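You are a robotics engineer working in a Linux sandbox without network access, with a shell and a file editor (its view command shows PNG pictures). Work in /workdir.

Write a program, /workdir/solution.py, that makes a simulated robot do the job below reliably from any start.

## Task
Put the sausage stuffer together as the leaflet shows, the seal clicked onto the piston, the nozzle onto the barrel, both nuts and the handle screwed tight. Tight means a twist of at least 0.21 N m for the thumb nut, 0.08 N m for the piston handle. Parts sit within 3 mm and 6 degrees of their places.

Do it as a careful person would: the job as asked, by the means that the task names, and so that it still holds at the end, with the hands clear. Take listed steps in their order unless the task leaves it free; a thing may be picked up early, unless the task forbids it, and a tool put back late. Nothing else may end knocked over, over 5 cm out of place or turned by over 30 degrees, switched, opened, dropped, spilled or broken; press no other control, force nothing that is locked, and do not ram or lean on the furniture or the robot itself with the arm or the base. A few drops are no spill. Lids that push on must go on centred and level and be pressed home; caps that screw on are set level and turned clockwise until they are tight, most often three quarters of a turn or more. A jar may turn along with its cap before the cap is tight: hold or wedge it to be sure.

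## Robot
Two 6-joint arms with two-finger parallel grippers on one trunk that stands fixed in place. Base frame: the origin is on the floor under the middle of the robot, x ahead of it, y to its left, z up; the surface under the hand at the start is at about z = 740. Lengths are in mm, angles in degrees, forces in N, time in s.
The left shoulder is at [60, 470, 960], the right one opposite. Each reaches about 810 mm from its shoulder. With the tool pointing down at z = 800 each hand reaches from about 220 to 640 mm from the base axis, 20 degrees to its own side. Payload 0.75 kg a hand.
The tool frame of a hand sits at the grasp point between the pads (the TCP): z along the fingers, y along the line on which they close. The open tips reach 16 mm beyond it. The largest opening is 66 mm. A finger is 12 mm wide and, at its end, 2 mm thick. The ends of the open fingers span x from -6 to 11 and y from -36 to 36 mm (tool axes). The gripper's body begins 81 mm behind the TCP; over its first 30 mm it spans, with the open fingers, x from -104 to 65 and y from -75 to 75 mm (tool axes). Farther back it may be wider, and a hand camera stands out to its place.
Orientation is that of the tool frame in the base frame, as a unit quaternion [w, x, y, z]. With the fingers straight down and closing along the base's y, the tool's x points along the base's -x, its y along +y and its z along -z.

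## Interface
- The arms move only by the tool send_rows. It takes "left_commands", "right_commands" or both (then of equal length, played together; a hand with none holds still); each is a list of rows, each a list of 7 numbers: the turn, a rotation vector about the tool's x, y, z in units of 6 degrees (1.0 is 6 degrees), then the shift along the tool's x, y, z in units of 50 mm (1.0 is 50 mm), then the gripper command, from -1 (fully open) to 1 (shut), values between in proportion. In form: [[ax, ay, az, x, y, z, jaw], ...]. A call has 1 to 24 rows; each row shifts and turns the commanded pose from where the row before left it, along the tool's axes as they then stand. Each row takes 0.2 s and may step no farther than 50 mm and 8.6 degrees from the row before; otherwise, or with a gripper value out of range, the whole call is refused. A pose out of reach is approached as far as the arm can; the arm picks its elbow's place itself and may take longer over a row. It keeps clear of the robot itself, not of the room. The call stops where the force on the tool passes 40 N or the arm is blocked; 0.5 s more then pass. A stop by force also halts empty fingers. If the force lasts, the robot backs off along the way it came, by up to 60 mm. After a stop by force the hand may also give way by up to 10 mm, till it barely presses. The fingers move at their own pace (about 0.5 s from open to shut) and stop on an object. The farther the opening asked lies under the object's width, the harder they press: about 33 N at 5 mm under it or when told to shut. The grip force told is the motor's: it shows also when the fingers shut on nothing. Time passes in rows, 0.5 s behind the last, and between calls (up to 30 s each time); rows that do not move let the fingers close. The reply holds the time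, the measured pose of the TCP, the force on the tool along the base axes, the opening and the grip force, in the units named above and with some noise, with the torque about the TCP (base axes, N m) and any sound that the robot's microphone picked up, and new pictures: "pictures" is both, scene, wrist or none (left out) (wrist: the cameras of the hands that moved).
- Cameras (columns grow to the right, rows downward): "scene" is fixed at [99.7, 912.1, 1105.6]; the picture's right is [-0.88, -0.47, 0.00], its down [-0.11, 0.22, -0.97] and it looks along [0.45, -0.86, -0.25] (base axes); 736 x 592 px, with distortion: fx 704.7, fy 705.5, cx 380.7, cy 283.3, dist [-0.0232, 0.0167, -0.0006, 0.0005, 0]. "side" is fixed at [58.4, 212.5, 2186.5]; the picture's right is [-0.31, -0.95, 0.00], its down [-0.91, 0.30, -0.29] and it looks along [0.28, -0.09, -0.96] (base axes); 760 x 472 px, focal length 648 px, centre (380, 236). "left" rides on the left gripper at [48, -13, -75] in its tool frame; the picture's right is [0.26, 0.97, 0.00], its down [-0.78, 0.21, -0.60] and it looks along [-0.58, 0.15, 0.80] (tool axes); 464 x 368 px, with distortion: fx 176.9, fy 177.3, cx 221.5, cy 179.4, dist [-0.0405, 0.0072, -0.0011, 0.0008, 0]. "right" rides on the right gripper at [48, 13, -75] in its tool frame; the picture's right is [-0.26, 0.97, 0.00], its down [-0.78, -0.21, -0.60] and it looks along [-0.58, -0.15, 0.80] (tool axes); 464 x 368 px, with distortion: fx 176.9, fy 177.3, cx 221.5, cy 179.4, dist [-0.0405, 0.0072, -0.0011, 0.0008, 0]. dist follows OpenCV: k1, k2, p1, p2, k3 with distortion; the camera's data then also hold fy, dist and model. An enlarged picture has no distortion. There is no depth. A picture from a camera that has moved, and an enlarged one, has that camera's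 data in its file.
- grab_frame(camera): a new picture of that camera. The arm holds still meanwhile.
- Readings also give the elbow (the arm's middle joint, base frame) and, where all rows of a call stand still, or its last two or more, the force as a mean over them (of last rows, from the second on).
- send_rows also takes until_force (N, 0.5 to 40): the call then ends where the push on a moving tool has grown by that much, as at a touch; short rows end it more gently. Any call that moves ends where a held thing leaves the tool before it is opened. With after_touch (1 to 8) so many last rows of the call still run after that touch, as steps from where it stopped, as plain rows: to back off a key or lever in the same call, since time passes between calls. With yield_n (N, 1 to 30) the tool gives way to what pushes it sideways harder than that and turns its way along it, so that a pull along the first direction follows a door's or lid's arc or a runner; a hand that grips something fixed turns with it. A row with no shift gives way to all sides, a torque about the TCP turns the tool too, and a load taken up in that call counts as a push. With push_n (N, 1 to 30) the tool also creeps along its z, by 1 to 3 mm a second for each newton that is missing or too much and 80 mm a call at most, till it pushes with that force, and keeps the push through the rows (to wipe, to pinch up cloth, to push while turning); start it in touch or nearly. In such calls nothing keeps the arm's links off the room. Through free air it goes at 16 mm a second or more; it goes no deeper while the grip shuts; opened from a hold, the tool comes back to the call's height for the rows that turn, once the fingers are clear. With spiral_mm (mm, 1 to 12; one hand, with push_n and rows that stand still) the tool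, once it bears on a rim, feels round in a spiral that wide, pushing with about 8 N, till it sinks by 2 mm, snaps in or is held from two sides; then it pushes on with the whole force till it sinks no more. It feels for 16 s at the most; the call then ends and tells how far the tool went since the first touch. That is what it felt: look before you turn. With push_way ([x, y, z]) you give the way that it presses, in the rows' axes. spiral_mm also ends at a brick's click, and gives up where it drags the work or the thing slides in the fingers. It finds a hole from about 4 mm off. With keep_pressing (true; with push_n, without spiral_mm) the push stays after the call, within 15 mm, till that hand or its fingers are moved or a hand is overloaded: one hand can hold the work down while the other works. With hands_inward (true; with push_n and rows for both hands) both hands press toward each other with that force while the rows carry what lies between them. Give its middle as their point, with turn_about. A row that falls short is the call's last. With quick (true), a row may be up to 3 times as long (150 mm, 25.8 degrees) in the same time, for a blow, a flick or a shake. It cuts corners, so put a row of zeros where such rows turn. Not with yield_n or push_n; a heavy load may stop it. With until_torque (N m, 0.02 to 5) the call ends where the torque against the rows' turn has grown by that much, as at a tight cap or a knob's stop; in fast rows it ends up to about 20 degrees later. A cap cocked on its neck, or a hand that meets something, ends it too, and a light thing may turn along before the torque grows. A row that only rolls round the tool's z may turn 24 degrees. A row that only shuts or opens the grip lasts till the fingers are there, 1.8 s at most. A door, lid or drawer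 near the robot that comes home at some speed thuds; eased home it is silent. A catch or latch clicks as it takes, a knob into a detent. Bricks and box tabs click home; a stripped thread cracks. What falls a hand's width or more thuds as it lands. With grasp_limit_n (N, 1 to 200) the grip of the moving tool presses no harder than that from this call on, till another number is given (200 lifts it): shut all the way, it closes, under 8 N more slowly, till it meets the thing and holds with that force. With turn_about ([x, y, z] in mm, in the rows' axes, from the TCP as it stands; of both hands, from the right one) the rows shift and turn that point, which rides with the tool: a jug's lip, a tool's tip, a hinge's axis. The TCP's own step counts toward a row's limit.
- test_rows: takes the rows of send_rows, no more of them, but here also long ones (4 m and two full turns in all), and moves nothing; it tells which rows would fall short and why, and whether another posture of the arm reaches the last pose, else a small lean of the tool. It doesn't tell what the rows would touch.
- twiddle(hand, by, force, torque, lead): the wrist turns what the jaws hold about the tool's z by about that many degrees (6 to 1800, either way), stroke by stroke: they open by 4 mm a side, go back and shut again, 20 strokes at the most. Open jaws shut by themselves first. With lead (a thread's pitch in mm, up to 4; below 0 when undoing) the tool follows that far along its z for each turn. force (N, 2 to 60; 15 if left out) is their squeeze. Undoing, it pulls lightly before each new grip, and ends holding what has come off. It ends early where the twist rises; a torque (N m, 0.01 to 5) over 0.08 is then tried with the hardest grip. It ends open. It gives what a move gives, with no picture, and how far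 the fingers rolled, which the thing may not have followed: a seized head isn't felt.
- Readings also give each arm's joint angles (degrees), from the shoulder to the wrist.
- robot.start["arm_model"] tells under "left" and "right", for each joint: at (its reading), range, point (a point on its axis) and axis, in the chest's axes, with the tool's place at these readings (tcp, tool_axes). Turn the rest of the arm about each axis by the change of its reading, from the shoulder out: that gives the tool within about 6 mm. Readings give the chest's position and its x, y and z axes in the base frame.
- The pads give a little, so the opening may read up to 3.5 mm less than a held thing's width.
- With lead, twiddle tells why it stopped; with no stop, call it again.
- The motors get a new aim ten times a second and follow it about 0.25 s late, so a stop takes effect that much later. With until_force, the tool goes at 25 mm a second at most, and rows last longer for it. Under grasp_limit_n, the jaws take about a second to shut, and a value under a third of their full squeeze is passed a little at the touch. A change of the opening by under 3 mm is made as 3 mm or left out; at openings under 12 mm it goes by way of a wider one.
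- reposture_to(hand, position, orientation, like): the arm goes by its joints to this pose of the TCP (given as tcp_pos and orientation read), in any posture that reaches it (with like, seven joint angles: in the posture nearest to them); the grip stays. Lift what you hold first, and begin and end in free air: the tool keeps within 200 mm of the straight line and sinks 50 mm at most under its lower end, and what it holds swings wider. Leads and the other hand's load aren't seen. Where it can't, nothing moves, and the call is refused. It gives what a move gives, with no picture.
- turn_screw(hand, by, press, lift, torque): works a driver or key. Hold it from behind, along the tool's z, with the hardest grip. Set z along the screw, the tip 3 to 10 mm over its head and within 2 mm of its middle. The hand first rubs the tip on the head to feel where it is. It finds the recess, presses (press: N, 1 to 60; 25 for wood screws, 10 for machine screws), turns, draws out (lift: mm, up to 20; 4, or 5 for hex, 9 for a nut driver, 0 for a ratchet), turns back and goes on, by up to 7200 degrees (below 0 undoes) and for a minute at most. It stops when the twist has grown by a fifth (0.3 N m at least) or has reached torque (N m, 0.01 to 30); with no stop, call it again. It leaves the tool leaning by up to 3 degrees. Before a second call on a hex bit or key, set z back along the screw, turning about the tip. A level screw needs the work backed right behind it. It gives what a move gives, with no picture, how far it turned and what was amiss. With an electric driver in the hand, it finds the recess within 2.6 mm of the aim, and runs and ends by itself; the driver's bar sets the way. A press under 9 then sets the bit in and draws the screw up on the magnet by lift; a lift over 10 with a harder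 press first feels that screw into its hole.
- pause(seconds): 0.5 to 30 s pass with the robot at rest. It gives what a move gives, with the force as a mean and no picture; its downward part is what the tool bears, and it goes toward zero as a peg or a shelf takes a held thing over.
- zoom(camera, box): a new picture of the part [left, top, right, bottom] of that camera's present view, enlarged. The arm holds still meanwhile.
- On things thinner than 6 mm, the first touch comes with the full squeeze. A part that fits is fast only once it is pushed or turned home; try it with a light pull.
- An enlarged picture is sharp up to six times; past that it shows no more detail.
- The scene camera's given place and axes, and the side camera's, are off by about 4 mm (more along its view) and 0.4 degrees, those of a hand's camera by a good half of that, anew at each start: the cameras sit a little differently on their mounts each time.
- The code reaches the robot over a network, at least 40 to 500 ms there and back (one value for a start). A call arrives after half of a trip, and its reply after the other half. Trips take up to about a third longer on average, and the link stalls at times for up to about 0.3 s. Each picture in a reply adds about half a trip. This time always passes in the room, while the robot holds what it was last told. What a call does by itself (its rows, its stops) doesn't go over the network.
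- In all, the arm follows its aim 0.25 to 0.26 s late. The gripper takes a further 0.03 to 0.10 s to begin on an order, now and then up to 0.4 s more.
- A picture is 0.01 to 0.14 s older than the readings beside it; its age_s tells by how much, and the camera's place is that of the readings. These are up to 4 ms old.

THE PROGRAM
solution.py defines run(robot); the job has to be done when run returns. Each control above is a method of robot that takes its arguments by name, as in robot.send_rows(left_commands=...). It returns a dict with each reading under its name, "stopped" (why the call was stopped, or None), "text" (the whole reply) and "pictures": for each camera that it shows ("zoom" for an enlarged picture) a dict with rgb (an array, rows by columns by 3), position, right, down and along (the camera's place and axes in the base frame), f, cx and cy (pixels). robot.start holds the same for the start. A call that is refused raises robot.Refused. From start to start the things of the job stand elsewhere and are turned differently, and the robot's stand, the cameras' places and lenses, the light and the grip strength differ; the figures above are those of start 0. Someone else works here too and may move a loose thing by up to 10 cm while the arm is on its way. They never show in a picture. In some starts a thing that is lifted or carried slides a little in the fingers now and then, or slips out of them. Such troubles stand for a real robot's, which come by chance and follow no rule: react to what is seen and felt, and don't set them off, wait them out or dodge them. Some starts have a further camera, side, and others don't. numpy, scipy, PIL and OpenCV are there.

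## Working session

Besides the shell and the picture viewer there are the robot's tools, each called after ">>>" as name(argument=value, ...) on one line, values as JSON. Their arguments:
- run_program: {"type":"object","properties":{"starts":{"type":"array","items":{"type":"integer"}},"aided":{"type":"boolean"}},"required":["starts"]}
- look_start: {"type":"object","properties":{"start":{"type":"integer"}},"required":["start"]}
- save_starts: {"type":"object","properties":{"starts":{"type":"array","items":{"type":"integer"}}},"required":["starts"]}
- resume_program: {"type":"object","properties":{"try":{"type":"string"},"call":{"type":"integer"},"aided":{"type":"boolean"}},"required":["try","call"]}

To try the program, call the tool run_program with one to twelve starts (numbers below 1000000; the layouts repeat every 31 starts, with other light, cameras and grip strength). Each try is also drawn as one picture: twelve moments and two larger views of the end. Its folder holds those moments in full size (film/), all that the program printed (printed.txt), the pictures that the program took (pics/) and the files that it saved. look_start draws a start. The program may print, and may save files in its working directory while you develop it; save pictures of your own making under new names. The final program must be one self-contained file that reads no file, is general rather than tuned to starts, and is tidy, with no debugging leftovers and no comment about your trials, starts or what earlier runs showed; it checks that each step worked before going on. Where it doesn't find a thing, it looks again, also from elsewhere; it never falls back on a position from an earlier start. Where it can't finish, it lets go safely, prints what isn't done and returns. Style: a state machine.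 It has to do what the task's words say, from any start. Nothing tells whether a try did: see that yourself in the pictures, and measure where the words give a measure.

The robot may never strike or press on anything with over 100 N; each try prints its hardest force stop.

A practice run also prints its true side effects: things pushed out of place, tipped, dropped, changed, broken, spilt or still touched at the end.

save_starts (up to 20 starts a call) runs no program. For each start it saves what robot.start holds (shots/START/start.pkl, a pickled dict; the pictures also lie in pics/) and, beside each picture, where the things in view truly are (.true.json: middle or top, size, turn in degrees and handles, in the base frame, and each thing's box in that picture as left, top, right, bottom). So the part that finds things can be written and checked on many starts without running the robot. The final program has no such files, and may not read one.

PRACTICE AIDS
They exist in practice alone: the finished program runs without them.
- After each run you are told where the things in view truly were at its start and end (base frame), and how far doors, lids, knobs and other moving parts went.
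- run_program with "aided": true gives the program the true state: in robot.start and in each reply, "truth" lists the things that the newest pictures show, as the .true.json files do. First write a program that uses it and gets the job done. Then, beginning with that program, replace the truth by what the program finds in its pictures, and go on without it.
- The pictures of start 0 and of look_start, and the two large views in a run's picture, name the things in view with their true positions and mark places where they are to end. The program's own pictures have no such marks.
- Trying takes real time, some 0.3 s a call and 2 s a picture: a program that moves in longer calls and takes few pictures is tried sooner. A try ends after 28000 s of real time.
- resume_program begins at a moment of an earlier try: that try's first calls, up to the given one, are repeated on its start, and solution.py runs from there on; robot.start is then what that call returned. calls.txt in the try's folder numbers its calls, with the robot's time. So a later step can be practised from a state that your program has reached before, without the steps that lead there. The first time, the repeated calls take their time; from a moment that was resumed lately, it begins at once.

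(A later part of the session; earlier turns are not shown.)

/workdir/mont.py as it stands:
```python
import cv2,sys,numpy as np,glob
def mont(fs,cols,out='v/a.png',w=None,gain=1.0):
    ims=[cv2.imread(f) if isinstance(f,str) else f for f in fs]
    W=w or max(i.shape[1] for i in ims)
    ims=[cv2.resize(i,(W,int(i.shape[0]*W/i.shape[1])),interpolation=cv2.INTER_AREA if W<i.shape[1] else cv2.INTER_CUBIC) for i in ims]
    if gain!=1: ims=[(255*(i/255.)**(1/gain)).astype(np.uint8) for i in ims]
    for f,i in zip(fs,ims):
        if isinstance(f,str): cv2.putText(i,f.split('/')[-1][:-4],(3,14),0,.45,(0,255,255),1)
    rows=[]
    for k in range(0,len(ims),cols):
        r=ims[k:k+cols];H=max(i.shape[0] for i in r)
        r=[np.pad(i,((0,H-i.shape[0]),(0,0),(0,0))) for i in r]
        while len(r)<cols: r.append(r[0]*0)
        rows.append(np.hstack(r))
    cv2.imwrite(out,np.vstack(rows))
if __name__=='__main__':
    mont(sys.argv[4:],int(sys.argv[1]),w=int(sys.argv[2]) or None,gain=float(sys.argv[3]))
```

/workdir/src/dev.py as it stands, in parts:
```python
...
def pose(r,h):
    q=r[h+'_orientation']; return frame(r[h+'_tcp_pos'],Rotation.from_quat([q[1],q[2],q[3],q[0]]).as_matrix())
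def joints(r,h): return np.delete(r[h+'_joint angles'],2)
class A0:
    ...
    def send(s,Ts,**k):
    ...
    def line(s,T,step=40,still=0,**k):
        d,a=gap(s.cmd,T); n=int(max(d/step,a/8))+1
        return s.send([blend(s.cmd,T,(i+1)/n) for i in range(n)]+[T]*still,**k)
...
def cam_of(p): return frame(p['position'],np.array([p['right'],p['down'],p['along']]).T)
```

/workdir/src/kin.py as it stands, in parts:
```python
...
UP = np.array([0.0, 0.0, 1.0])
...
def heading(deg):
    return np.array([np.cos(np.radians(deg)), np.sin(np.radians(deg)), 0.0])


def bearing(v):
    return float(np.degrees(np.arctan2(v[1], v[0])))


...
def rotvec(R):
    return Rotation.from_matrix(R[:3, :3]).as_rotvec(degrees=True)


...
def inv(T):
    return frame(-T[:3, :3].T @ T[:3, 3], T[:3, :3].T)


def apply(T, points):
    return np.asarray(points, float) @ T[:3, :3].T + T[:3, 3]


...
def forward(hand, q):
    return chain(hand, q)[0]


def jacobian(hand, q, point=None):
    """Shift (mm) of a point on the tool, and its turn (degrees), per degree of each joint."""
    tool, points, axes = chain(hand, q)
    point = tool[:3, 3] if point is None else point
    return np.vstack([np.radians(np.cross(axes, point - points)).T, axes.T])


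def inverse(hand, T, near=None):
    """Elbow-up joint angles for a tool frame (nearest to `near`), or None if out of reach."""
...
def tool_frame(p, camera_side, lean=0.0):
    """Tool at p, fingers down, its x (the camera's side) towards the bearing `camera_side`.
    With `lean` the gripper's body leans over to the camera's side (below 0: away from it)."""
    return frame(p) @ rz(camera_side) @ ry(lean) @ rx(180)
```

View /workdir/v/a.png

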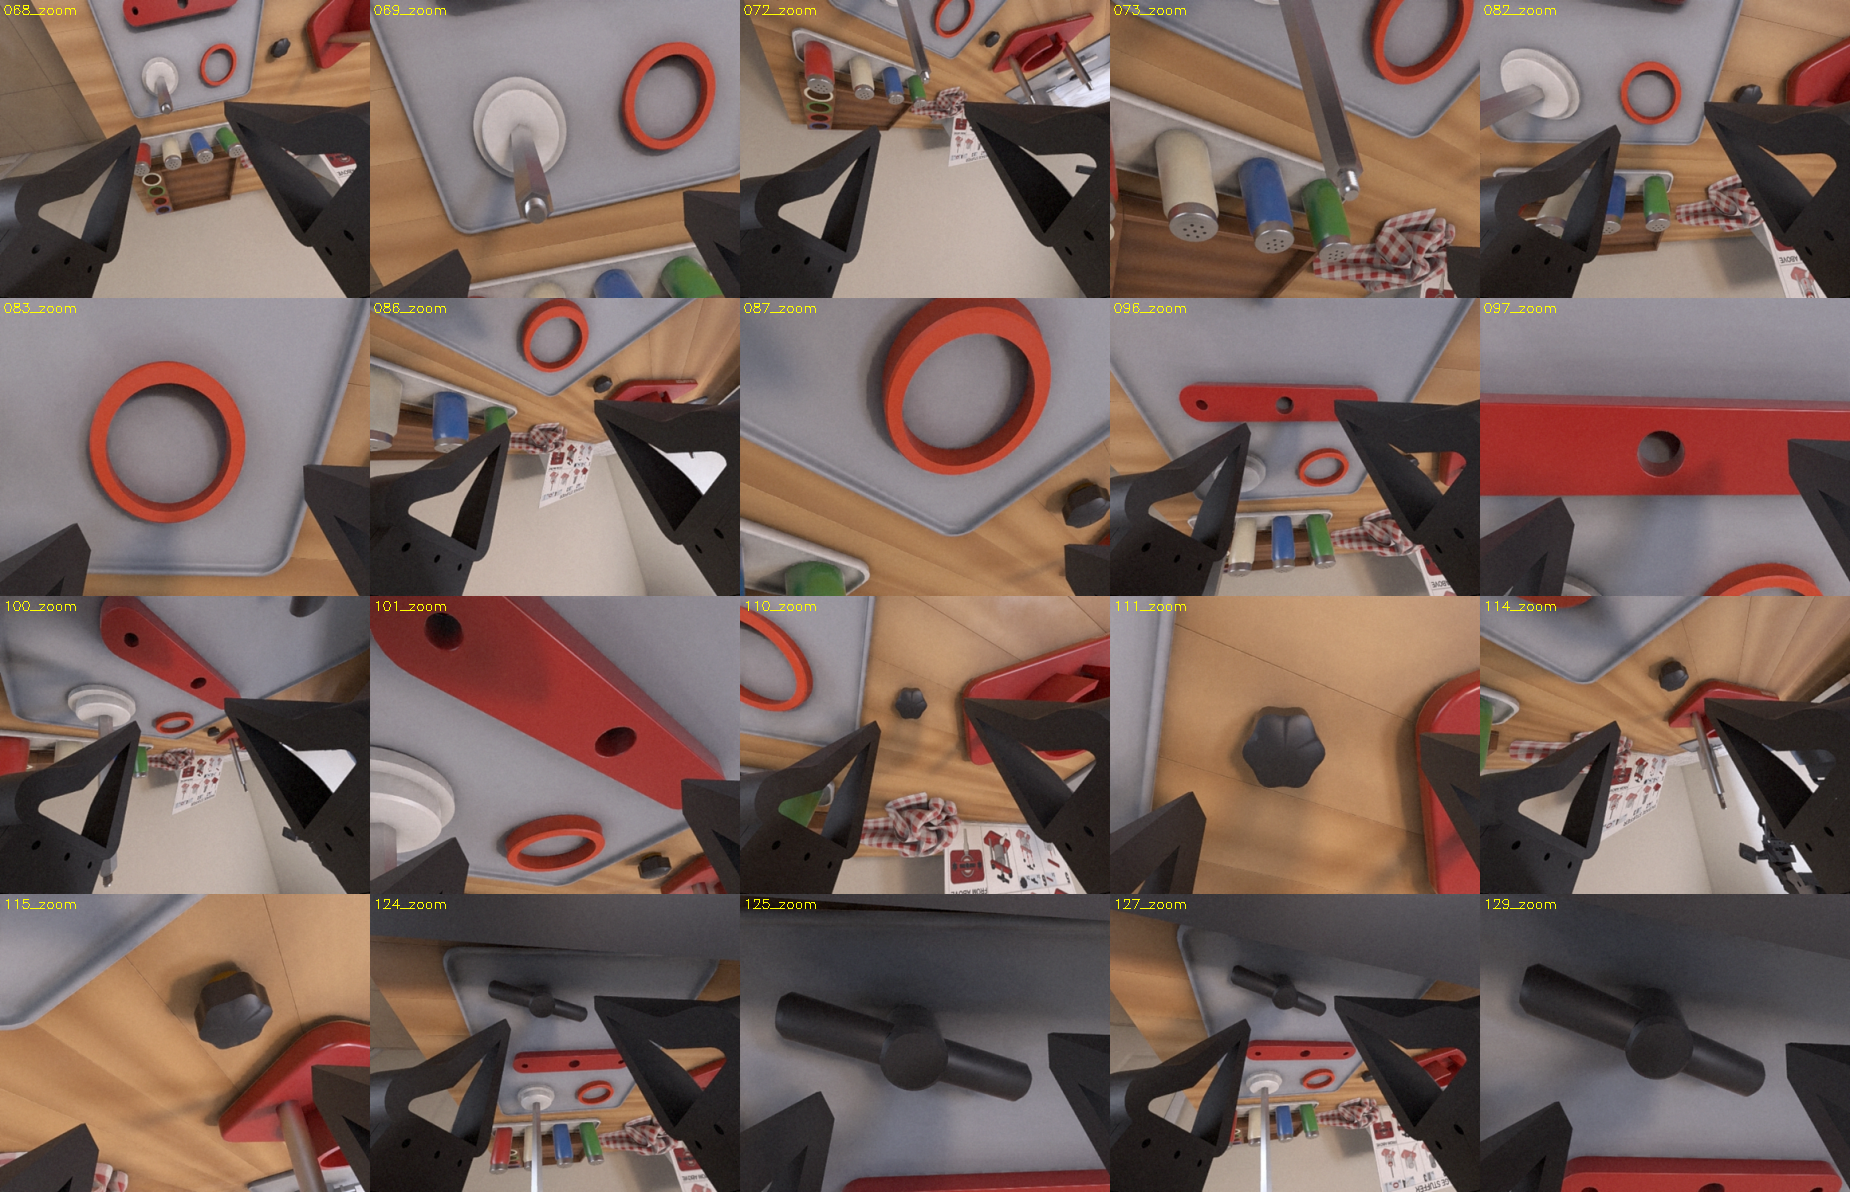

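```bash
cd /workdir && cat > solution.py <<'E'
import sys; sys.path.insert(0,'/workdir/src')
from dev import *
def run(robot):
    h='left'; a=A0(robot,h); out=[]; shots=[]
    try:
        for T in [tool_frame((340,170,1000),130,0), tool_frame((380,250,900),150,35)]:
            a.line(T,still=1); q=inverse(h,T)
            seq=list(np.arange(0,1.6,.25))+list(np.arange(1.25,-1.6,-.25))+list(np.arange(-1.25,1.6,.25))
            for i,x in enumerate(seq):
                a.send([forward(h,q+x)]*2); out.append((q,x,a.q-q,a.last))
                if i in (12,16,24,28,30): shots.append(('hys',x,robot.zoom(camera=h,box=[130,10,330,170])))
        sc=robot.start['pictures']['scene']; C=cam_of(sc)
        P=np.array([330,230,960.])
        az=bearing(sc['position']-P)
        for side,jaw in [(az,-1),(az+90,-1),(az+180,-1),(az+180,1),(az+90,1)]:
            a.jaw=jaw; a.line(tool_frame(P,side),still=3)
            p=apply(inv(C),P+[0,0,90]); u=sc['cx']+sc['f']*p[0]/p[2]; v=sc['cy']+sc['f']*p[1]/p[2]
            shots.append(('grip',jaw,robot.zoom(camera='scene',box=[int(max(u-170,0)),int(max(v-135,0)),int(u+170),int(v+135)])))
            p=apply(inv(C),P+[0,0,30]); u=sc['cx']+sc['f']*p[0]/p[2]; v=sc['cy']+sc['f']*p[1]/p[2]
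            shots.append(('grip2',jaw,robot.zoom(camera='scene',box=[int(u-80),int(v-64),int(u+80),int(v+64)])))
        for jaw in [1,.5,0,-.5,-1]:
            a.jaw=jaw; a.send([a.cmd]*4); shots.append(('fing',jaw,robot.zoom(camera=h,box=[120,70,340,245])))
            print(jaw,a.last['left_opening'])
        r=robot.send_rows(left_commands=[[0,0,0,0,-1,0,-1]]*12); print(r['text'])
        r=robot.send_rows(left_commands=[[0,0,0,0,0,0,-1]]*1); print(r['left_tcp_pos'])
    finally:
        pickle.dump((robot.start,out,shots),open('hys.pkl','wb'))
E
```

```text
(no output)
```

>>> run_program(starts=[17])

```text
start 17: the program ran to its end; ended at 92 s after 101 calls; force stops 0; side effects: none; picture: runs/008_start17/film.png
truly, at the start (base frame, mm): stuffer base middle [425.0, 28.0, 826.0], turned 62.0 degrees; stuffer barrel middle [437.0, 392.0, 799.0], turned -92.0 degrees; stuffer piston middle [399.0, -386.0, 836.0], turned -83.0 degrees; guide bridge middle [323.0, -317.0, 751.0], turned -84.0 degrees; sausage nozzle middle [311.0, 261.0, 764.0], turned -92.0 degrees; piston seal middle [416.0, -247.0, 750.0], turned -84.0 degrees; thumb nut middle [227.0, 338.0, 754.0], turned -106.0 degrees; thumb nut middle [251.0, -350.0, 754.0], turned -133.0 degrees; piston handle middle [236.0, -219.0, 759.0], turned -105.0 degrees; parts tray middle [338.0, -316.0, 745.0], turned -84.0 degrees; oregano shaker middle [595.0, -251.0, 786.0], turned -90.0 degrees; fennel shaker middle [595.0, -327.0, 786.0], turned -90.0 degrees; checked napkin middle [661.0, -49.0, 764.0], its own corners [[566.0, -63.0, 741.0], [617.0, 35.0, 740.0], [700.0, 21.0, 741.0], [688.0, -179.0, 743.0]], 24% lying open; parmesan shaker middle [595.0, -403.0,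 786.0], turned -90.0 degrees; parts tray middle [595.0, -365.0, 745.0], turned -90.0 degrees; parts tray middle [372.0, 334.0, 752.0], turned -92.0 degrees
truly, at the end (base frame, mm): stuffer base middle [425.0, 28.0, 826.0], turned 62.0 degrees; stuffer barrel middle [437.0, 392.0, 799.0], turned -92.0 degrees; stuffer piston middle [399.0, -386.0, 836.0], turned -83.0 degrees; guide bridge middle [323.0, -317.0, 751.0], turned -84.0 degrees; sausage nozzle middle [311.0, 261.0, 764.0], turned -92.0 degrees; piston seal middle [416.0, -247.0, 750.0], turned -84.0 degrees; thumb nut middle [227.0, 338.0, 754.0], turned -106.0 degrees; thumb nut middle [251.0, -350.0, 754.0], turned -133.0 degrees; piston handle middle [236.0, -219.0, 759.0], turned -105.0 degrees; parts tray middle [338.0, -316.0, 745.0], turned -84.0 degrees; oregano shaker middle [595.0, -251.0, 786.0], turned -90.0 degrees; fennel shaker middle [595.0, -327.0, 786.0], turned -90.0 degrees; checked napkin middle [661.0, -49.0, 764.0], its own corners [[566.0, -63.0, 741.0], [617.0, 35.0, 740.0], [700.0, 21.0, 741.0], [688.0, -179.0, 743.0]], 24% lying open; parmesan shaker middle [595.0, -403.0, 786.0], turned -90.0 degrees; parts tray middle [595.0, -365.0, 745.0], turned -90.0 degrees; parts tray middle [372.0, 334.0, 752.0], turned -92.0 degrees
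1 0.0
0.5 16.1
0 33.0
-0.5 49.1
-1 66.0
clock: 91.6
left_tcp_pos: [383.3, 0.9, 964.5]
left_orientation: [0.0, -0.11, 0.994, 0.001]
left_contact_force: [-1.2, 1.4, 0.5]
left_ft_torque: [-0.01, -0.04, -0.04]
left_opening: 66.0
left_gripper_force: 0.0
left_joint angles: [55.4, 57.0, 0.0, 15.4, 0.0, 107.7, 68.0]
left_elbow: [221.0, 236.1, 1073.0]
left hand out of reach, approached as far as the arm can: row 5 (row 5: the arm is stretched; short by 14.0 mm and 0.0 degrees)
right_tcp_pos: [385.1, -160.0, 965.3]
right_orientation: [-0.007, -0.003, 1.0, -0.007]
right_contact_force: [-0.2, 0.3, -0.1]
right_ft_torque: [0.0, -0.02, -0.01]
right_opening: 66.0
right_gripper_force: 0.1
right_joint angles: [43.7, 20.0, 0.0, 80.9, 0.0, 80.3, 43.3]
right_elbow: [175.2, -360.0, 1222.1]
left joints allow a turn about the tool's z of: [240.0, -100.0]
chest position: [-0.1, 0.1, 960.1]
chest axes: [[1.0, 0.0, 0.0], [0.0, 1.0, 0.0], [0.0, 0.0, 1.0]]
[383.2, 0.9, 964.5]
```

```bash
cd /workdir && cat > t1.py <<'E'
import sys; sys.path.insert(0,'src')
from dev import *
from mont import mont
st,out,shots=pickle.load(open('runs/008_start17/hys.pkl','rb'))
np.set_printoptions(suppress=True,linewidth=150,precision=2)
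for i,(q,x,d,r) in enumerate(out):
    if i%31==0: print(q)
    if i%31>3: print('%5.2f'%x,' '.join('%5.2f'%v for v in x-d))
# force regression
X=[];Y=[]
for q,x,d,r in out:
    J=jacobian('left',q+d); w=np.r_[r['left_contact_force'],r['left_ft_torque']]
    tau=np.degrees(J[:3]).T@w[:3]/1000+J[3:].T@w[3:]
    X.append(x-d);Y.append(tau)
X=np.array(X);Y=np.array(Y)
for s in (slice(0,31),slice(31,62)): print([np.round(np.polyfit(X[s,j],Y[s,j],1),2) for j in range(6)])
ims=[]
for k,j,r in shots:
    if k.startswith('grip'):
        p=r['pictures']['zoom']; im=p['rgb'][:,:,::-1].copy(); im=(255*(im/255.)**.6).astype(np.uint8)
        T=pose(r,'left'); C=inv(cam_of(p))@T
        def pr(P): 
            c=apply(C,P); return (int(p['cx']+p['f']*c[0]/c[2]),int(p['cy']+p['f']*c[1]/c[2]))
        ax=0 if abs(C[2,0])<.5 else 1
        for u in range(-140,141,20):
            for z in range(-200,21,20):
                P=np.zeros(3);P[ax]=u;P[2]=z; cv2.circle(im,pr(P),2,(0,255,0) if u%100 and z%100 else (0,0,255),-1)
        P=np.zeros(3);P[ax]=100; cv2.putText(im,'+'+'xy'[ax],pr(P),0,.6,(0,255,255),2)
        ims.append(im)
mont([ims[i] for i in (0,2,4,1,3,9)],3,w=640)
E
python3 t1.py
```

```text
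[46.97 10.59 87.9  -0.   81.52 -3.03]
 1.00  0.54  0.25  0.37 -0.25  0.29  0.43
 1.25  0.40  0.26  0.25  0.09  0.24  0.28
 1.50  0.47  0.31  0.35 -0.04  0.25  0.41
 1.25  0.21  0.04  0.08 -0.29  0.05  0.15
 1.00  0.01 -0.24 -0.06 -0.28 -0.26 -0.10
 0.75 -0.20 -0.46 -0.33 -0.07 -0.35 -0.23
 0.50 -0.08 -0.73 -0.50 -0.03 -0.03  0.06
 0.25 -0.12 -0.71 -0.60 -0.18  0.13 -0.10
 0.00 -0.19 -0.72 -0.73 -0.37  0.24 -0.22
-0.25 -0.28 -0.85 -0.44 -0.17  0.14 -0.39
-0.50 -0.32 -0.97 -0.37 -0.13 -0.18 -0.58
-0.75 -0.21 -0.53 -0.67 -0.29  0.13 -0.08
-1.00 -0.19 -0.74 -0.57 -0.38 -0.09  0.03
-1.25 -0.34 -0.63 -0.73 -0.21  0.28 -0.18
-1.50 -0.32 -0.54 -0.83 -0.23  0.19 -0.30
-1.25 -0.02 -0.32 -0.53 -0.17  0.25  0.03
-1.00  0.09 -0.08 -0.38 -0.06  0.54  0.16
-0.75  0.26  0.15 -0.11 -0.04  0.51  0.36
-0.50  0.26  0.29  0.14 -0.07  0.12  0.40
-0.25  0.16  0.49  0.13 -0.20  0.34  0.36
 0.00  0.24  0.37  0.05 -0.00  0.20  0.40
 0.25  0.49  0.34  0.23 -0.01  0.17  0.22
 0.50  0.46  0.44 -0.04 -0.17  0.38  0.11
 0.75  0.23  0.55 -0.04  0.11  0.52  0.03
 1.00  0.42  0.43  0.25  0.00  0.25  0.27
 1.25  0.50  0.53  0.20 -0.13  0.36  0.41
 1.50  0.28  0.24  0.35  0.08 -0.23  0.19
[ 36.39  -1.98 133.35 -15.02  14.26  19.82]
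 1.00  0.12  0.23  0.21  0.04  0.57 -0.67
 1.25  0.48  0.25  0.20 -2.32  0.65  2.09
 1.50  0.10  0.26  0.10  0.40  0.54 -0.78
 1.25 -0.12  0.00 -0.10 -0.53  0.27  0.59
 1.00 -0.27 -0.21 -0.41 -1.42  0.13  1.12
 0.75 -0.17 -0.46 -0.43 -2.52  0.14  2.00
 0.50 -0.38 -0.58 -0.41 -1.50 -0.10  0.96
 0.25 -0.65 -0.82 -0.15 -0.10 -0.25 -0.35
 0.00 -0.44 -0.74 -0.40 -0.94  0.15  0.40
-0.25 -0.51 -0.67 -0.27 -0.75 -0.15  0.41
-0.50 -0.17 -0.58 -0.52 -1.36  0.46  0.97
-0.75 -0.30 -0.70 -0.60 -0.45  0.31  0.43
-1.00 -0.39 -0.70 -0.61 -0.19  0.26  0.09
-1.25 -0.33 -0.82 -0.54 -0.44  0.47  0.06
-1.50 -0.37 -0.91 -0.31 -1.13  0.22  0.88
-1.25 -0.15 -0.67 -0.01 -0.32  0.41 -0.42
-1.00  0.14 -0.39  0.18 -0.14  0.70 -0.08
-0.75  0.19 -0.15  0.25  0.13  0.56 -0.53
-0.50  0.16 -0.00  0.33 -0.26  0.12 -0.13
-0.25  0.03  0.13  0.46 -0.53  0.21  0.04
 0.00  0.26  0.29  0.38 -0.08  0.34  0.05
 0.25 -0.02  0.31  0.40  0.40  0.32 -0.60
 0.50  0.02  0.14  0.69  0.07  0.02 -0.31
 0.75  0.17  0.21  0.65 -0.28  0.21 -0.08
 1.00  0.38  0.17  0.51 -1.54  0.35  1.26
 1.25  0.01 -0.02  0.47 -0.20  0.52 -0.13
 1.50  0.28  0.22  0.56 -1.32  0.11  0.87
[array([-0.06, -0.01]), array([-0.57, -0.  ]), array([-0.51, -0.06]), array([-0.21, -0.04]), array([-0.25, -0.01]), array([-0.08,  0.  ])]
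[array([-0.16,  0.02]), array([-0.72, -0.03]), array([-0.61,  0.09]), array([-0.02, -0.01]), array([-0.18,  0.06]), array([ 0.01, -0.01])]Traceback (most recent call last):
  File "/workdir/t1.py", line 21, in <module>
    T=pose(r,'left'); C=inv(cam_of(p))@T
  File "/workdir/src/dev.py", line 4, in pose
    q=r[h+'_orientation']; return frame(r[h+'_tcp_pos'],Rotation.from_quat([q[1],q[2],q[3],q[0]]).as_matrix())
      ~^^^^^^^^^^^^^^^^^^
KeyError: 'left_orientation'
```

View /workdir/v/a.png

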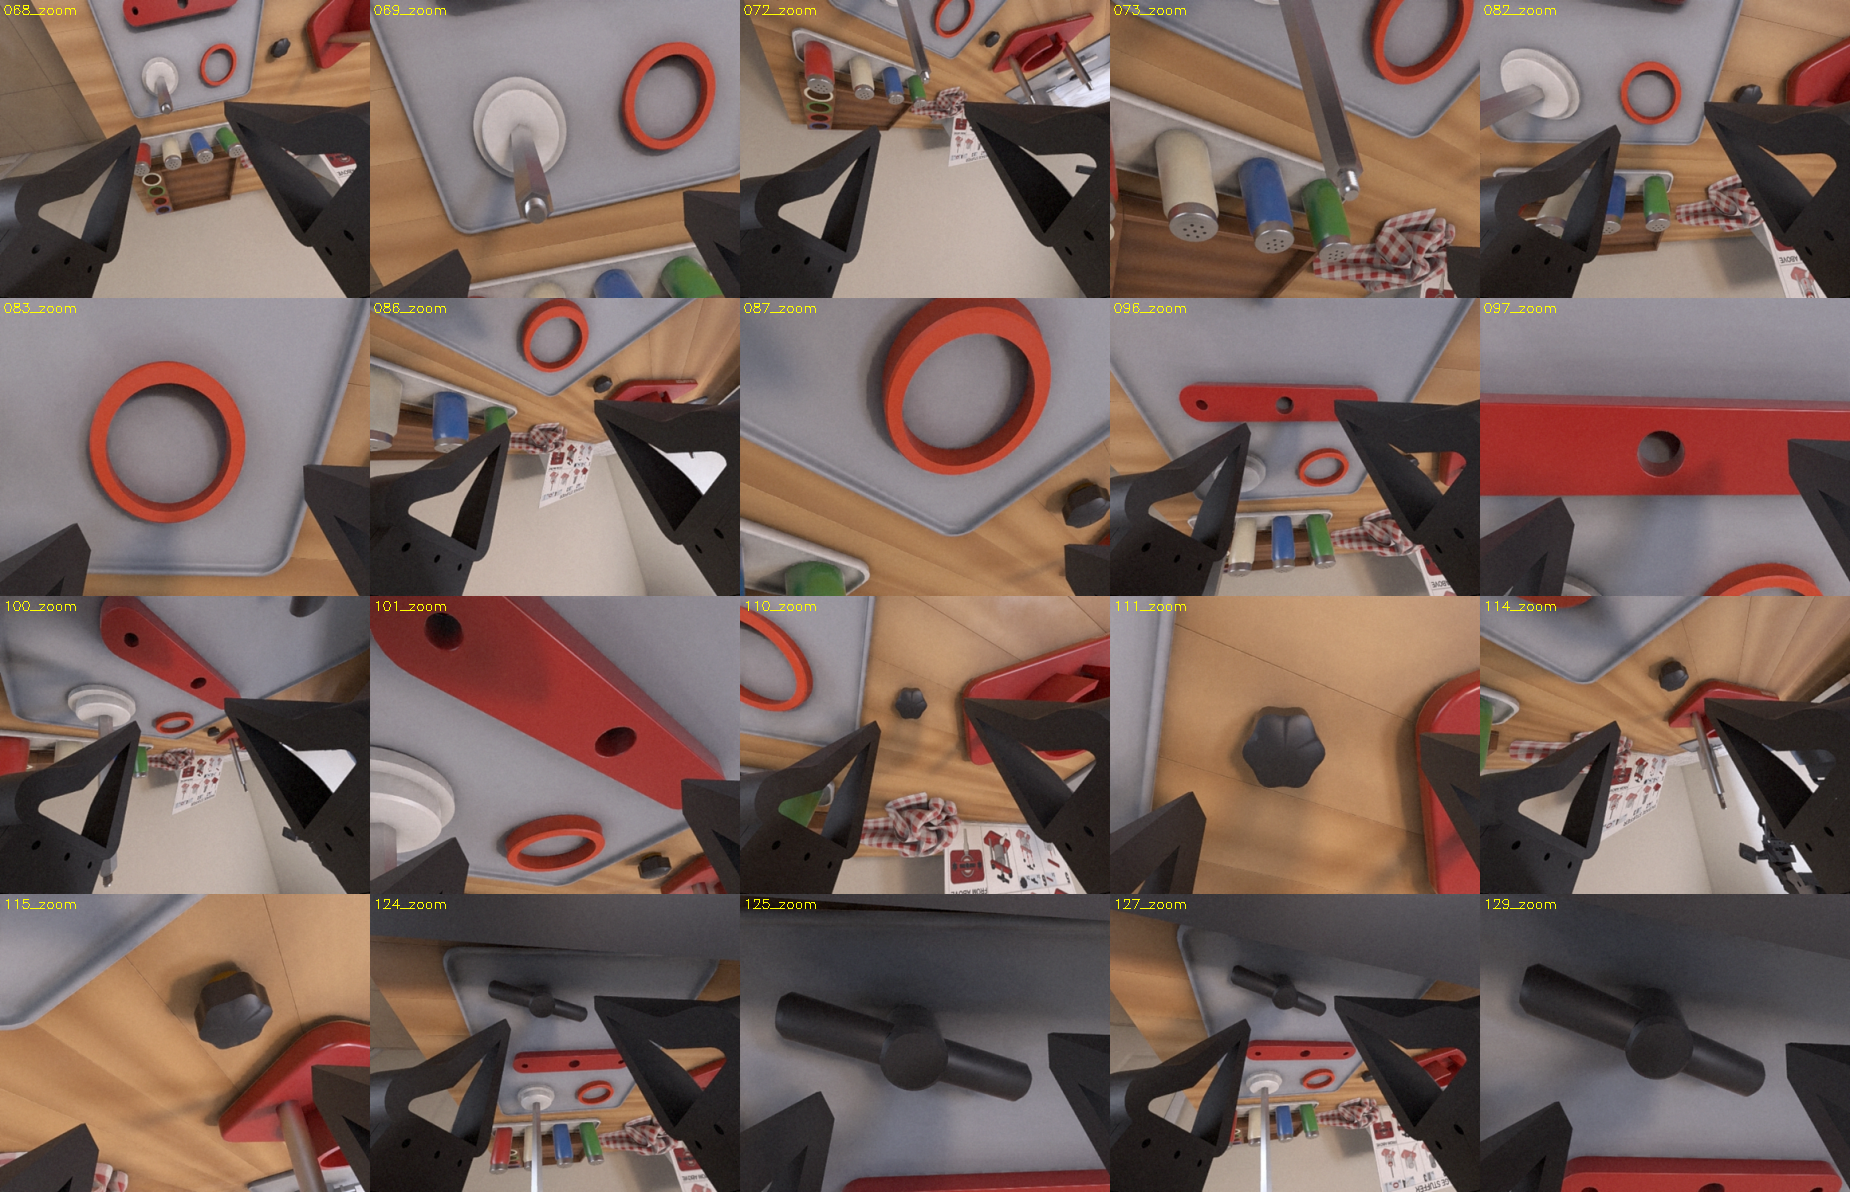

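```bash
cd /workdir && cat > t1.py <<'E'
import sys; sys.path.insert(0,'src')
from dev import *
from mont import mont
st,out,shots=pickle.load(open('runs/008_start17/hys.pkl','rb'))
np.set_printoptions(suppress=True,linewidth=150,precision=2)
for i,(q,x,d,r) in enumerate(out):
    C=forward('left',q+x);P=pose(r,'left')
    if i%31>3: print('%5.2f'%x,' '.join('%5.1f'%v for v in C[:3,3]-P[:3,3]),'|',' '.join('%5.1f'%v for v in rotvec(C[:3,:3]@P[:3,:3].T)),'|',' '.join('%6.1f'%v for v in joints(r,'left')))
print(shots[0][2].keys())
ims=[]
sc=st['pictures']['scene'];P0=np.array([330,230,960.]);az=bearing(sc['position']-P0)
sides=np.repeat([az,az+90,az+180,az+180,az+90],2)
for (k,j,r),side in zip([s for s in shots if s[0].startswith('grip')],sides):
        p=r['pictures']['zoom']; im=p['rgb'][:,:,::-1].copy(); im=(255*(im/255.)**.6).astype(np.uint8)
        T=tool_frame(P0,side); C=inv(cam_of(p))@T
        def pr(P): 
            c=apply(C,P); return (int(p['cx']+p['f']*c[0]/c[2]),int(p['cy']+p['f']*c[1]/c[2]))
        ax=0 if abs(C[2,0])<.5 else 1
        for u in range(-140,141,20):
            for z in range(-200,21,20):
                P=np.zeros(3);P[ax]=u;P[2]=z; cv2.circle(im,pr(P),2,(0,255,0) if u%100 and z%100 else (0,0,255),-1)
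        P=np.zeros(3);P[ax]=60; cv2.putText(im,'+'+'xy'[ax],pr(P),0,.6,(0,255,255),2)
        ims.append(im)
mont([ims[i] for i in (0,2,4,1,3,7)],3,w=640,out='v/g.png')
E
python3 t1.py
```

```text
 1.00  -3.9  -0.1  -3.6 |   0.9   0.4  -0.2 |   47.5   11.4   88.5    1.2   82.3   -2.4
 1.25  -3.6  -0.7  -3.0 |   0.5   0.6  -0.1 |   47.8   11.6   88.9    1.2   82.6   -2.1
 1.50  -3.9  -0.3  -3.9 |   0.7   0.6  -0.1 |   48.0   11.8   89.0    1.5   82.9   -2.0
 1.25  -0.7   0.1  -0.7 |   0.3  -0.1  -0.1 |   48.0   11.8   89.0    1.5   82.8   -2.0
 1.00   1.4  -0.2   1.9 |  -0.2  -0.6  -0.2 |   48.0   11.8   89.0    1.2   82.8   -2.0
 0.75   2.9  -0.7   4.8 |  -0.8  -0.8  -0.0 |   48.0   11.8   88.9    0.7   82.6   -2.0
 0.50   1.8  -1.0   7.7 |  -0.9  -0.9   0.1 |   47.6   11.8   88.9    0.5   82.0   -2.5
 0.25   2.3  -0.3   8.1 |  -0.8  -0.9  -0.0 |   47.3   11.6   88.7    0.4   81.7   -2.7
 0.00   3.2   0.4   8.9 |  -0.6  -1.1  -0.1 |   47.1   11.3   88.6    0.4   81.3   -2.8
-0.25   2.4   1.1   8.4 |  -0.7  -0.9  -0.1 |   47.0   11.2   88.1   -0.1   81.2   -2.9
-0.50   3.0   0.8   8.9 |  -1.0  -1.1  -0.3 |   46.8   11.0   87.8   -0.4   81.2   -3.0
-0.75   3.1   0.3   7.4 |  -0.6  -0.9   0.1 |   46.5   10.4   87.8   -0.5   80.7   -3.8
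-1.00   3.3   0.4   8.4 |  -0.7  -1.2   0.2 |   46.1   10.3   87.5   -0.6   80.6   -4.1
-1.25   3.3   1.2   8.5 |  -0.6  -0.9   0.1 |   46.0   10.0   87.4   -1.0   80.0   -4.2
-1.50   3.7   0.6   8.5 |  -0.7  -1.0  -0.0 |   45.7    9.7   87.1   -1.2   79.9   -4.4
-1.25   1.2  -0.2   5.2 |  -0.3  -0.5   0.0 |   45.7    9.7   87.1   -1.1   80.1   -4.4
-1.00  -0.6  -0.0   2.5 |   0.1   0.0   0.1 |   45.9    9.7   87.2   -1.0   80.1   -4.2
-0.75  -2.1  -0.4  -0.6 |   0.4   0.4   0.1 |   46.0    9.7   87.3   -0.7   80.3   -4.2
-0.50  -1.7  -0.6  -2.9 |   0.4   0.3   0.1 |   46.3    9.8   87.3   -0.5   80.9   -3.9
-0.25  -1.3   0.6  -4.2 |   0.8   0.5   0.2 |   46.5    9.8   87.5    0.0   80.9   -3.7
 0.00  -1.7  -0.7  -2.9 |   0.4   0.4   0.2 |   46.7   10.2   87.8    0.0   81.4   -3.6
 0.25  -3.4  -1.4  -3.6 |   0.5   0.5  -0.3 |   46.7   10.5   87.9    0.3   81.7   -3.1
 0.50  -2.6  -1.2  -2.9 |   0.7   0.4  -0.4 |   47.0   10.7   88.4    0.7   81.7   -2.8
 0.75  -2.4  -0.4  -3.6 |   0.7   0.8  -0.2 |   47.5   10.8   88.6    0.7   81.9   -2.3
 1.00  -3.4  -0.7  -4.3 |   0.7   0.6  -0.2 |   47.5   11.1   88.7    1.0   82.2   -2.3
 1.25  -3.6  -0.6  -4.7 |   0.9   0.6  -0.1 |   47.7   11.3   88.9    1.4   82.5   -2.2
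 1.50  -2.1  -0.9  -3.5 |   0.2   0.3  -0.1 |   48.1   11.8   89.0    1.5   83.3   -1.8
 1.00  -2.8   1.7  -3.7 |   1.0   0.6  -0.6 |   37.2   -1.2  134.1  -13.8   14.7   21.2
 1.25  -2.9   1.4  -3.5 |   1.1   0.4  -0.2 |   37.2   -1.0  134.4  -11.9   14.9   19.5
 1.50  -2.4   1.2  -3.2 |   0.7   0.6  -0.4 |   37.8   -0.8  134.7  -13.7   15.3   21.8
 1.25   0.8   1.2   0.2 |   0.2   0.0   0.3 |   37.8   -0.8  134.7  -13.3   15.2   20.5
 1.00   4.1   0.8   3.7 |   0.0  -0.7   0.3 |   37.7   -0.8  134.7  -12.6   15.3   19.7
 0.75   4.7   0.7   5.6 |   0.1  -1.2   0.2 |   37.4   -0.8  134.5  -11.9   15.0   18.6
 0.50   5.3   0.7   6.6 |  -0.2  -1.3   0.1 |   37.3   -0.9  134.3  -13.1   14.9   19.4
 0.25   4.6   1.9   6.8 |  -0.5  -1.1   0.2 |   37.2   -0.9  133.7  -14.1   14.8   19.8
 0.00   4.7   1.3   7.2 |  -0.2  -1.1   0.2 |   36.8   -1.2  133.7  -14.1   14.2   19.4
-0.25   4.6   1.5   6.6 |  -0.4  -1.1   0.3 |   36.6   -1.5  133.4  -14.4   14.2   19.0
-0.50   3.7   0.6   6.3 |   0.0  -0.9   0.2 |   36.1   -1.9  133.3  -14.5   13.4   18.7
-0.75   4.5   0.1   7.9 |  -0.5  -0.9   0.4 |   36.0   -2.0  133.2  -15.4   13.3   18.7
-1.00   4.7   0.4   8.0 |  -0.5  -0.9   0.4 |   35.8   -2.3  132.9  -15.6   13.1   18.6
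-1.25   4.0   1.0   8.2 |  -0.2  -1.0   0.2 |   35.4   -2.4  132.6  -15.2   12.6   17.8
-1.50   3.7   1.8   8.1 |  -0.3  -1.1   0.4 |   35.3   -2.6  132.1  -15.3   12.6   17.3
-1.25   0.6   1.7   4.0 |   0.3  -0.6  -0.3 |   35.2   -2.6  132.1  -15.6   12.6   18.5
-1.00  -2.2   1.3   0.2 |   0.5   0.2  -0.1 |   35.2   -2.6  132.1  -15.7   12.7   18.8
-0.75  -2.8   0.9  -1.6 |   0.6   0.4  -0.4 |   35.5   -2.6  132.3  -16.0   13.0   19.6
-0.50  -2.3   0.7  -2.2 |   0.5   0.2  -0.4 |   35.7   -2.5  132.5  -14.8   13.8   18.9
-0.25  -2.6   2.4  -4.0 |   0.8   0.4  -0.3 |   36.0   -2.4  132.6  -14.1   13.8   18.7
 0.00  -3.7   1.0  -4.9 |   0.7   0.8  -0.2 |   36.1   -2.2  133.0  -15.1   13.9   19.8
 0.25  -3.0   2.4  -5.2 |   0.7   0.8  -0.1 |   36.7   -2.0  133.2  -15.4   14.2   20.9
 0.50  -3.8   2.7  -5.0 |   0.6   0.6  -0.2 |   36.9   -1.6  133.2  -14.7   14.6   20.8
 0.75  -4.4   2.4  -5.5 |   0.9   0.7  -0.4 |   37.0   -1.5  133.4  -14.1   15.0   20.8
 1.00  -3.9   1.9  -4.4 |   1.0   0.5  -0.3 |   37.1   -1.2  133.8  -12.6   15.1   19.7
 1.25  -3.3   3.2  -3.3 |   0.8   0.6  -0.2 |   37.6   -0.7  134.1  -13.5   15.1   21.1
 1.50  -3.5   2.1  -4.5 |   0.9   0.3  -0.4 |   37.6   -0.7  134.3  -12.4   15.6   20.6
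dict_keys(['stopped', 'text', '2.23 times; it has an f, cx and cy of its own', 'pictures'])
```

View /workdir/v/g.png

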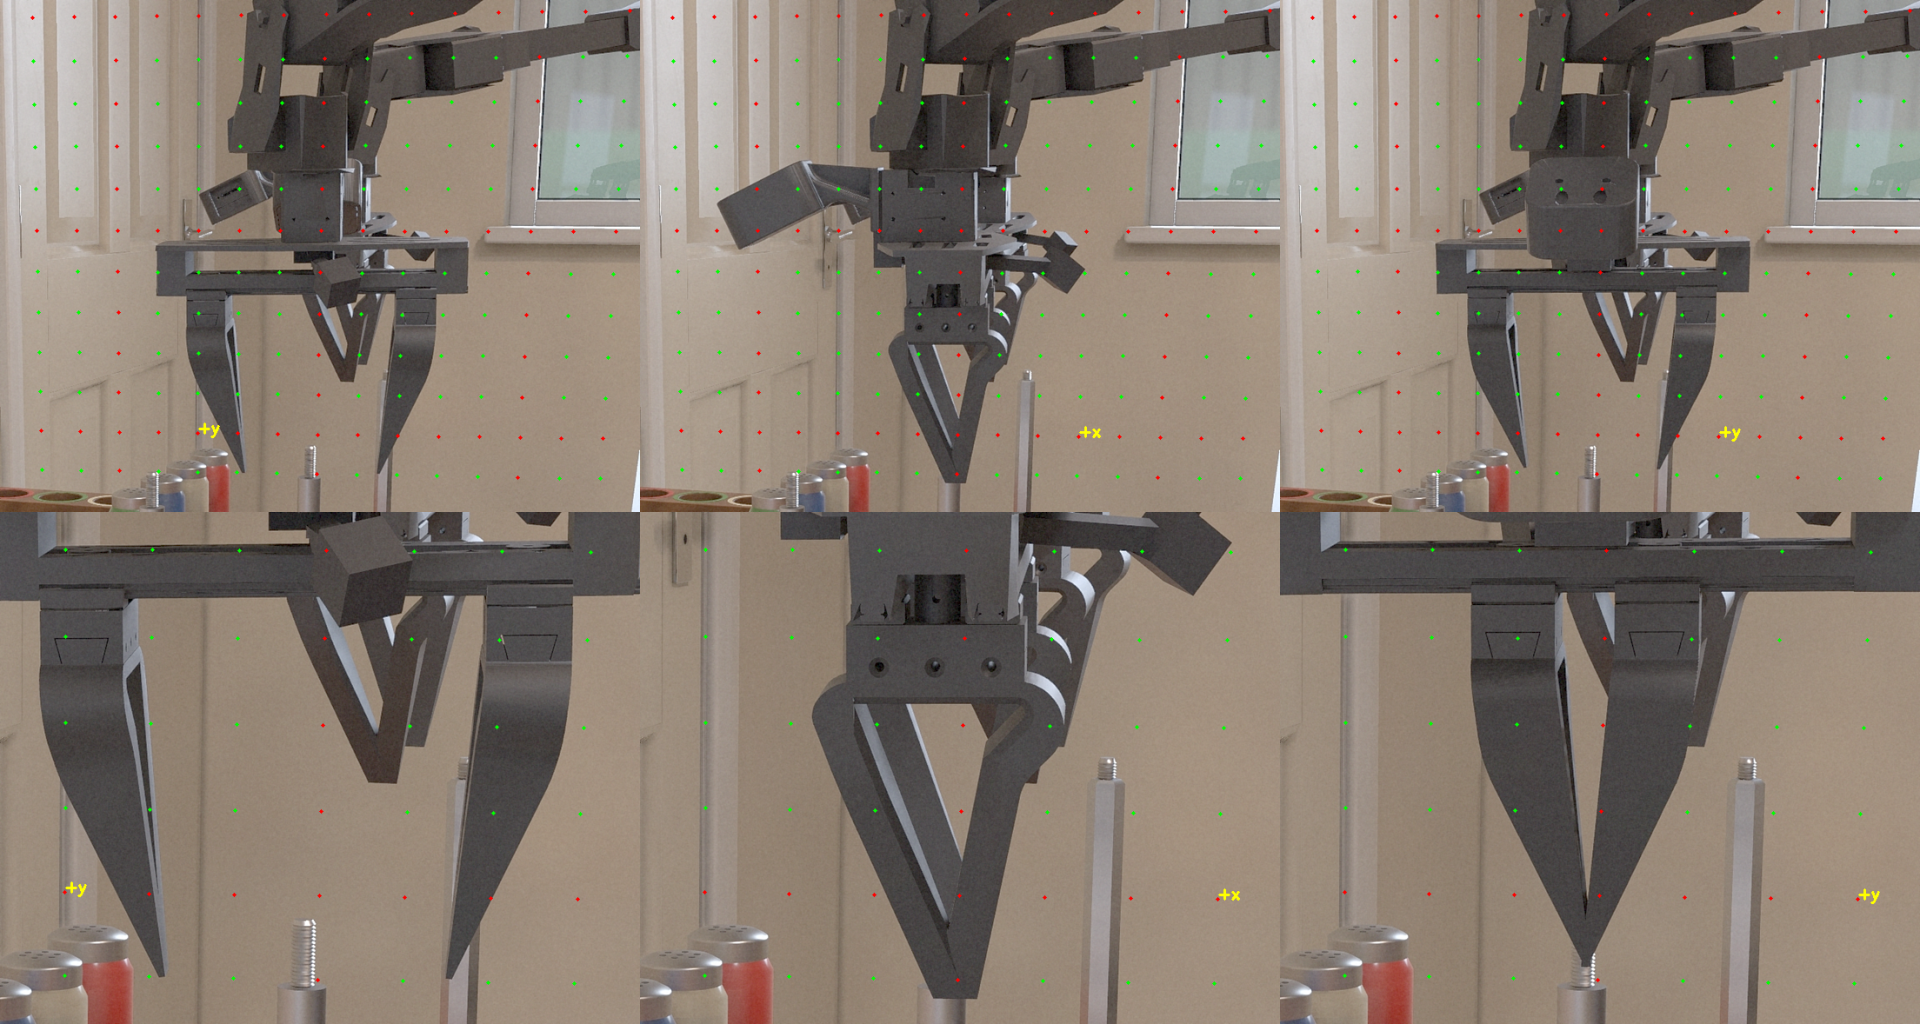

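```bash
cd /workdir && cat > t2.py <<'E'
# rectify scene zooms onto a vertical plane through a part's axis, with mm grid
import sys,json; sys.path.insert(0,'src')
from dev import *
from mont import mont
def load(f):
    p=json.load(open(f[:-4]+'.json')); p['rgb']=cv2.imread(f)[:,:,::-1].copy(); return p
def rect(p,o,ex,ey,ur,vr,s,grid=10):
    C=inv(cam_of(p)); u,v=np.meshgrid(np.arange(ur[0],ur[1],1/s),np.arange(vr[1],vr[0],-1/s))
    P=apply(C,np.array(o)+u[...,None]*ex+v[...,None]*ey)
    im=cv2.remap(p['rgb'][:,:,::-1].copy(),(p['cx']+p['f']*P[...,0]/P[...,2]).astype('f4'),(p['cy']+p['f']*P[...,1]/P[...,2]).astype('f4'),cv2.INTER_CUBIC)
    im=(255*(im/255.)**.7).astype(np.uint8)
    for a in range(-300,300,grid):
        for b in range(-300,300,grid):
            cv2.circle(im,(int((a-ur[0])*s),int((vr[1]-b)*s)),1,(0,255,0) if a and b else (0,255,255),-1)
        if a%(2*grid)==0:
            cv2.putText(im,str(a),(int((a-ur[0])*s)-8,im.shape[0]-4),0,.4,(0,255,255),1); cv2.putText(im,str(a),(2,int((vr[1]-a)*s)+4),0,.4,(0,255,255),1)
    return im
if __name__=='__main__':
    d='runs/004_start0/pics/%03d_zoom.png'
    def front(i,o,ur,vr,s,az=None,grid=10):
        p=load(d%i); a=bearing(np.array(o)-p['position'])-90 if az is None else az
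        return rect(p,o,heading(a),UP,ur,vr,s,grid)
    ims=[front(1,(538-16.5*heading(176)[0],398-1.1,744),(-50,90),(-20,130),4.5,176),front(2,(408,272,764),(-70,70),(-45,30),4.5,176),front(3,(444,-3,740),(-90,90),(-40,190),3.5),
      front(8,(511,-388,744),(-45,45),(-15,45),7,grid=5),front(6,(444,362,744),(-22.5,22.5),(-12,28),14,grid=5),front(5,(302,-153,740),(-45,45),(-15,50),7,grid=5)]
    mont(ims,3,out='v/g.png')
E
python3 t2.py
```

```text
(no output)
```

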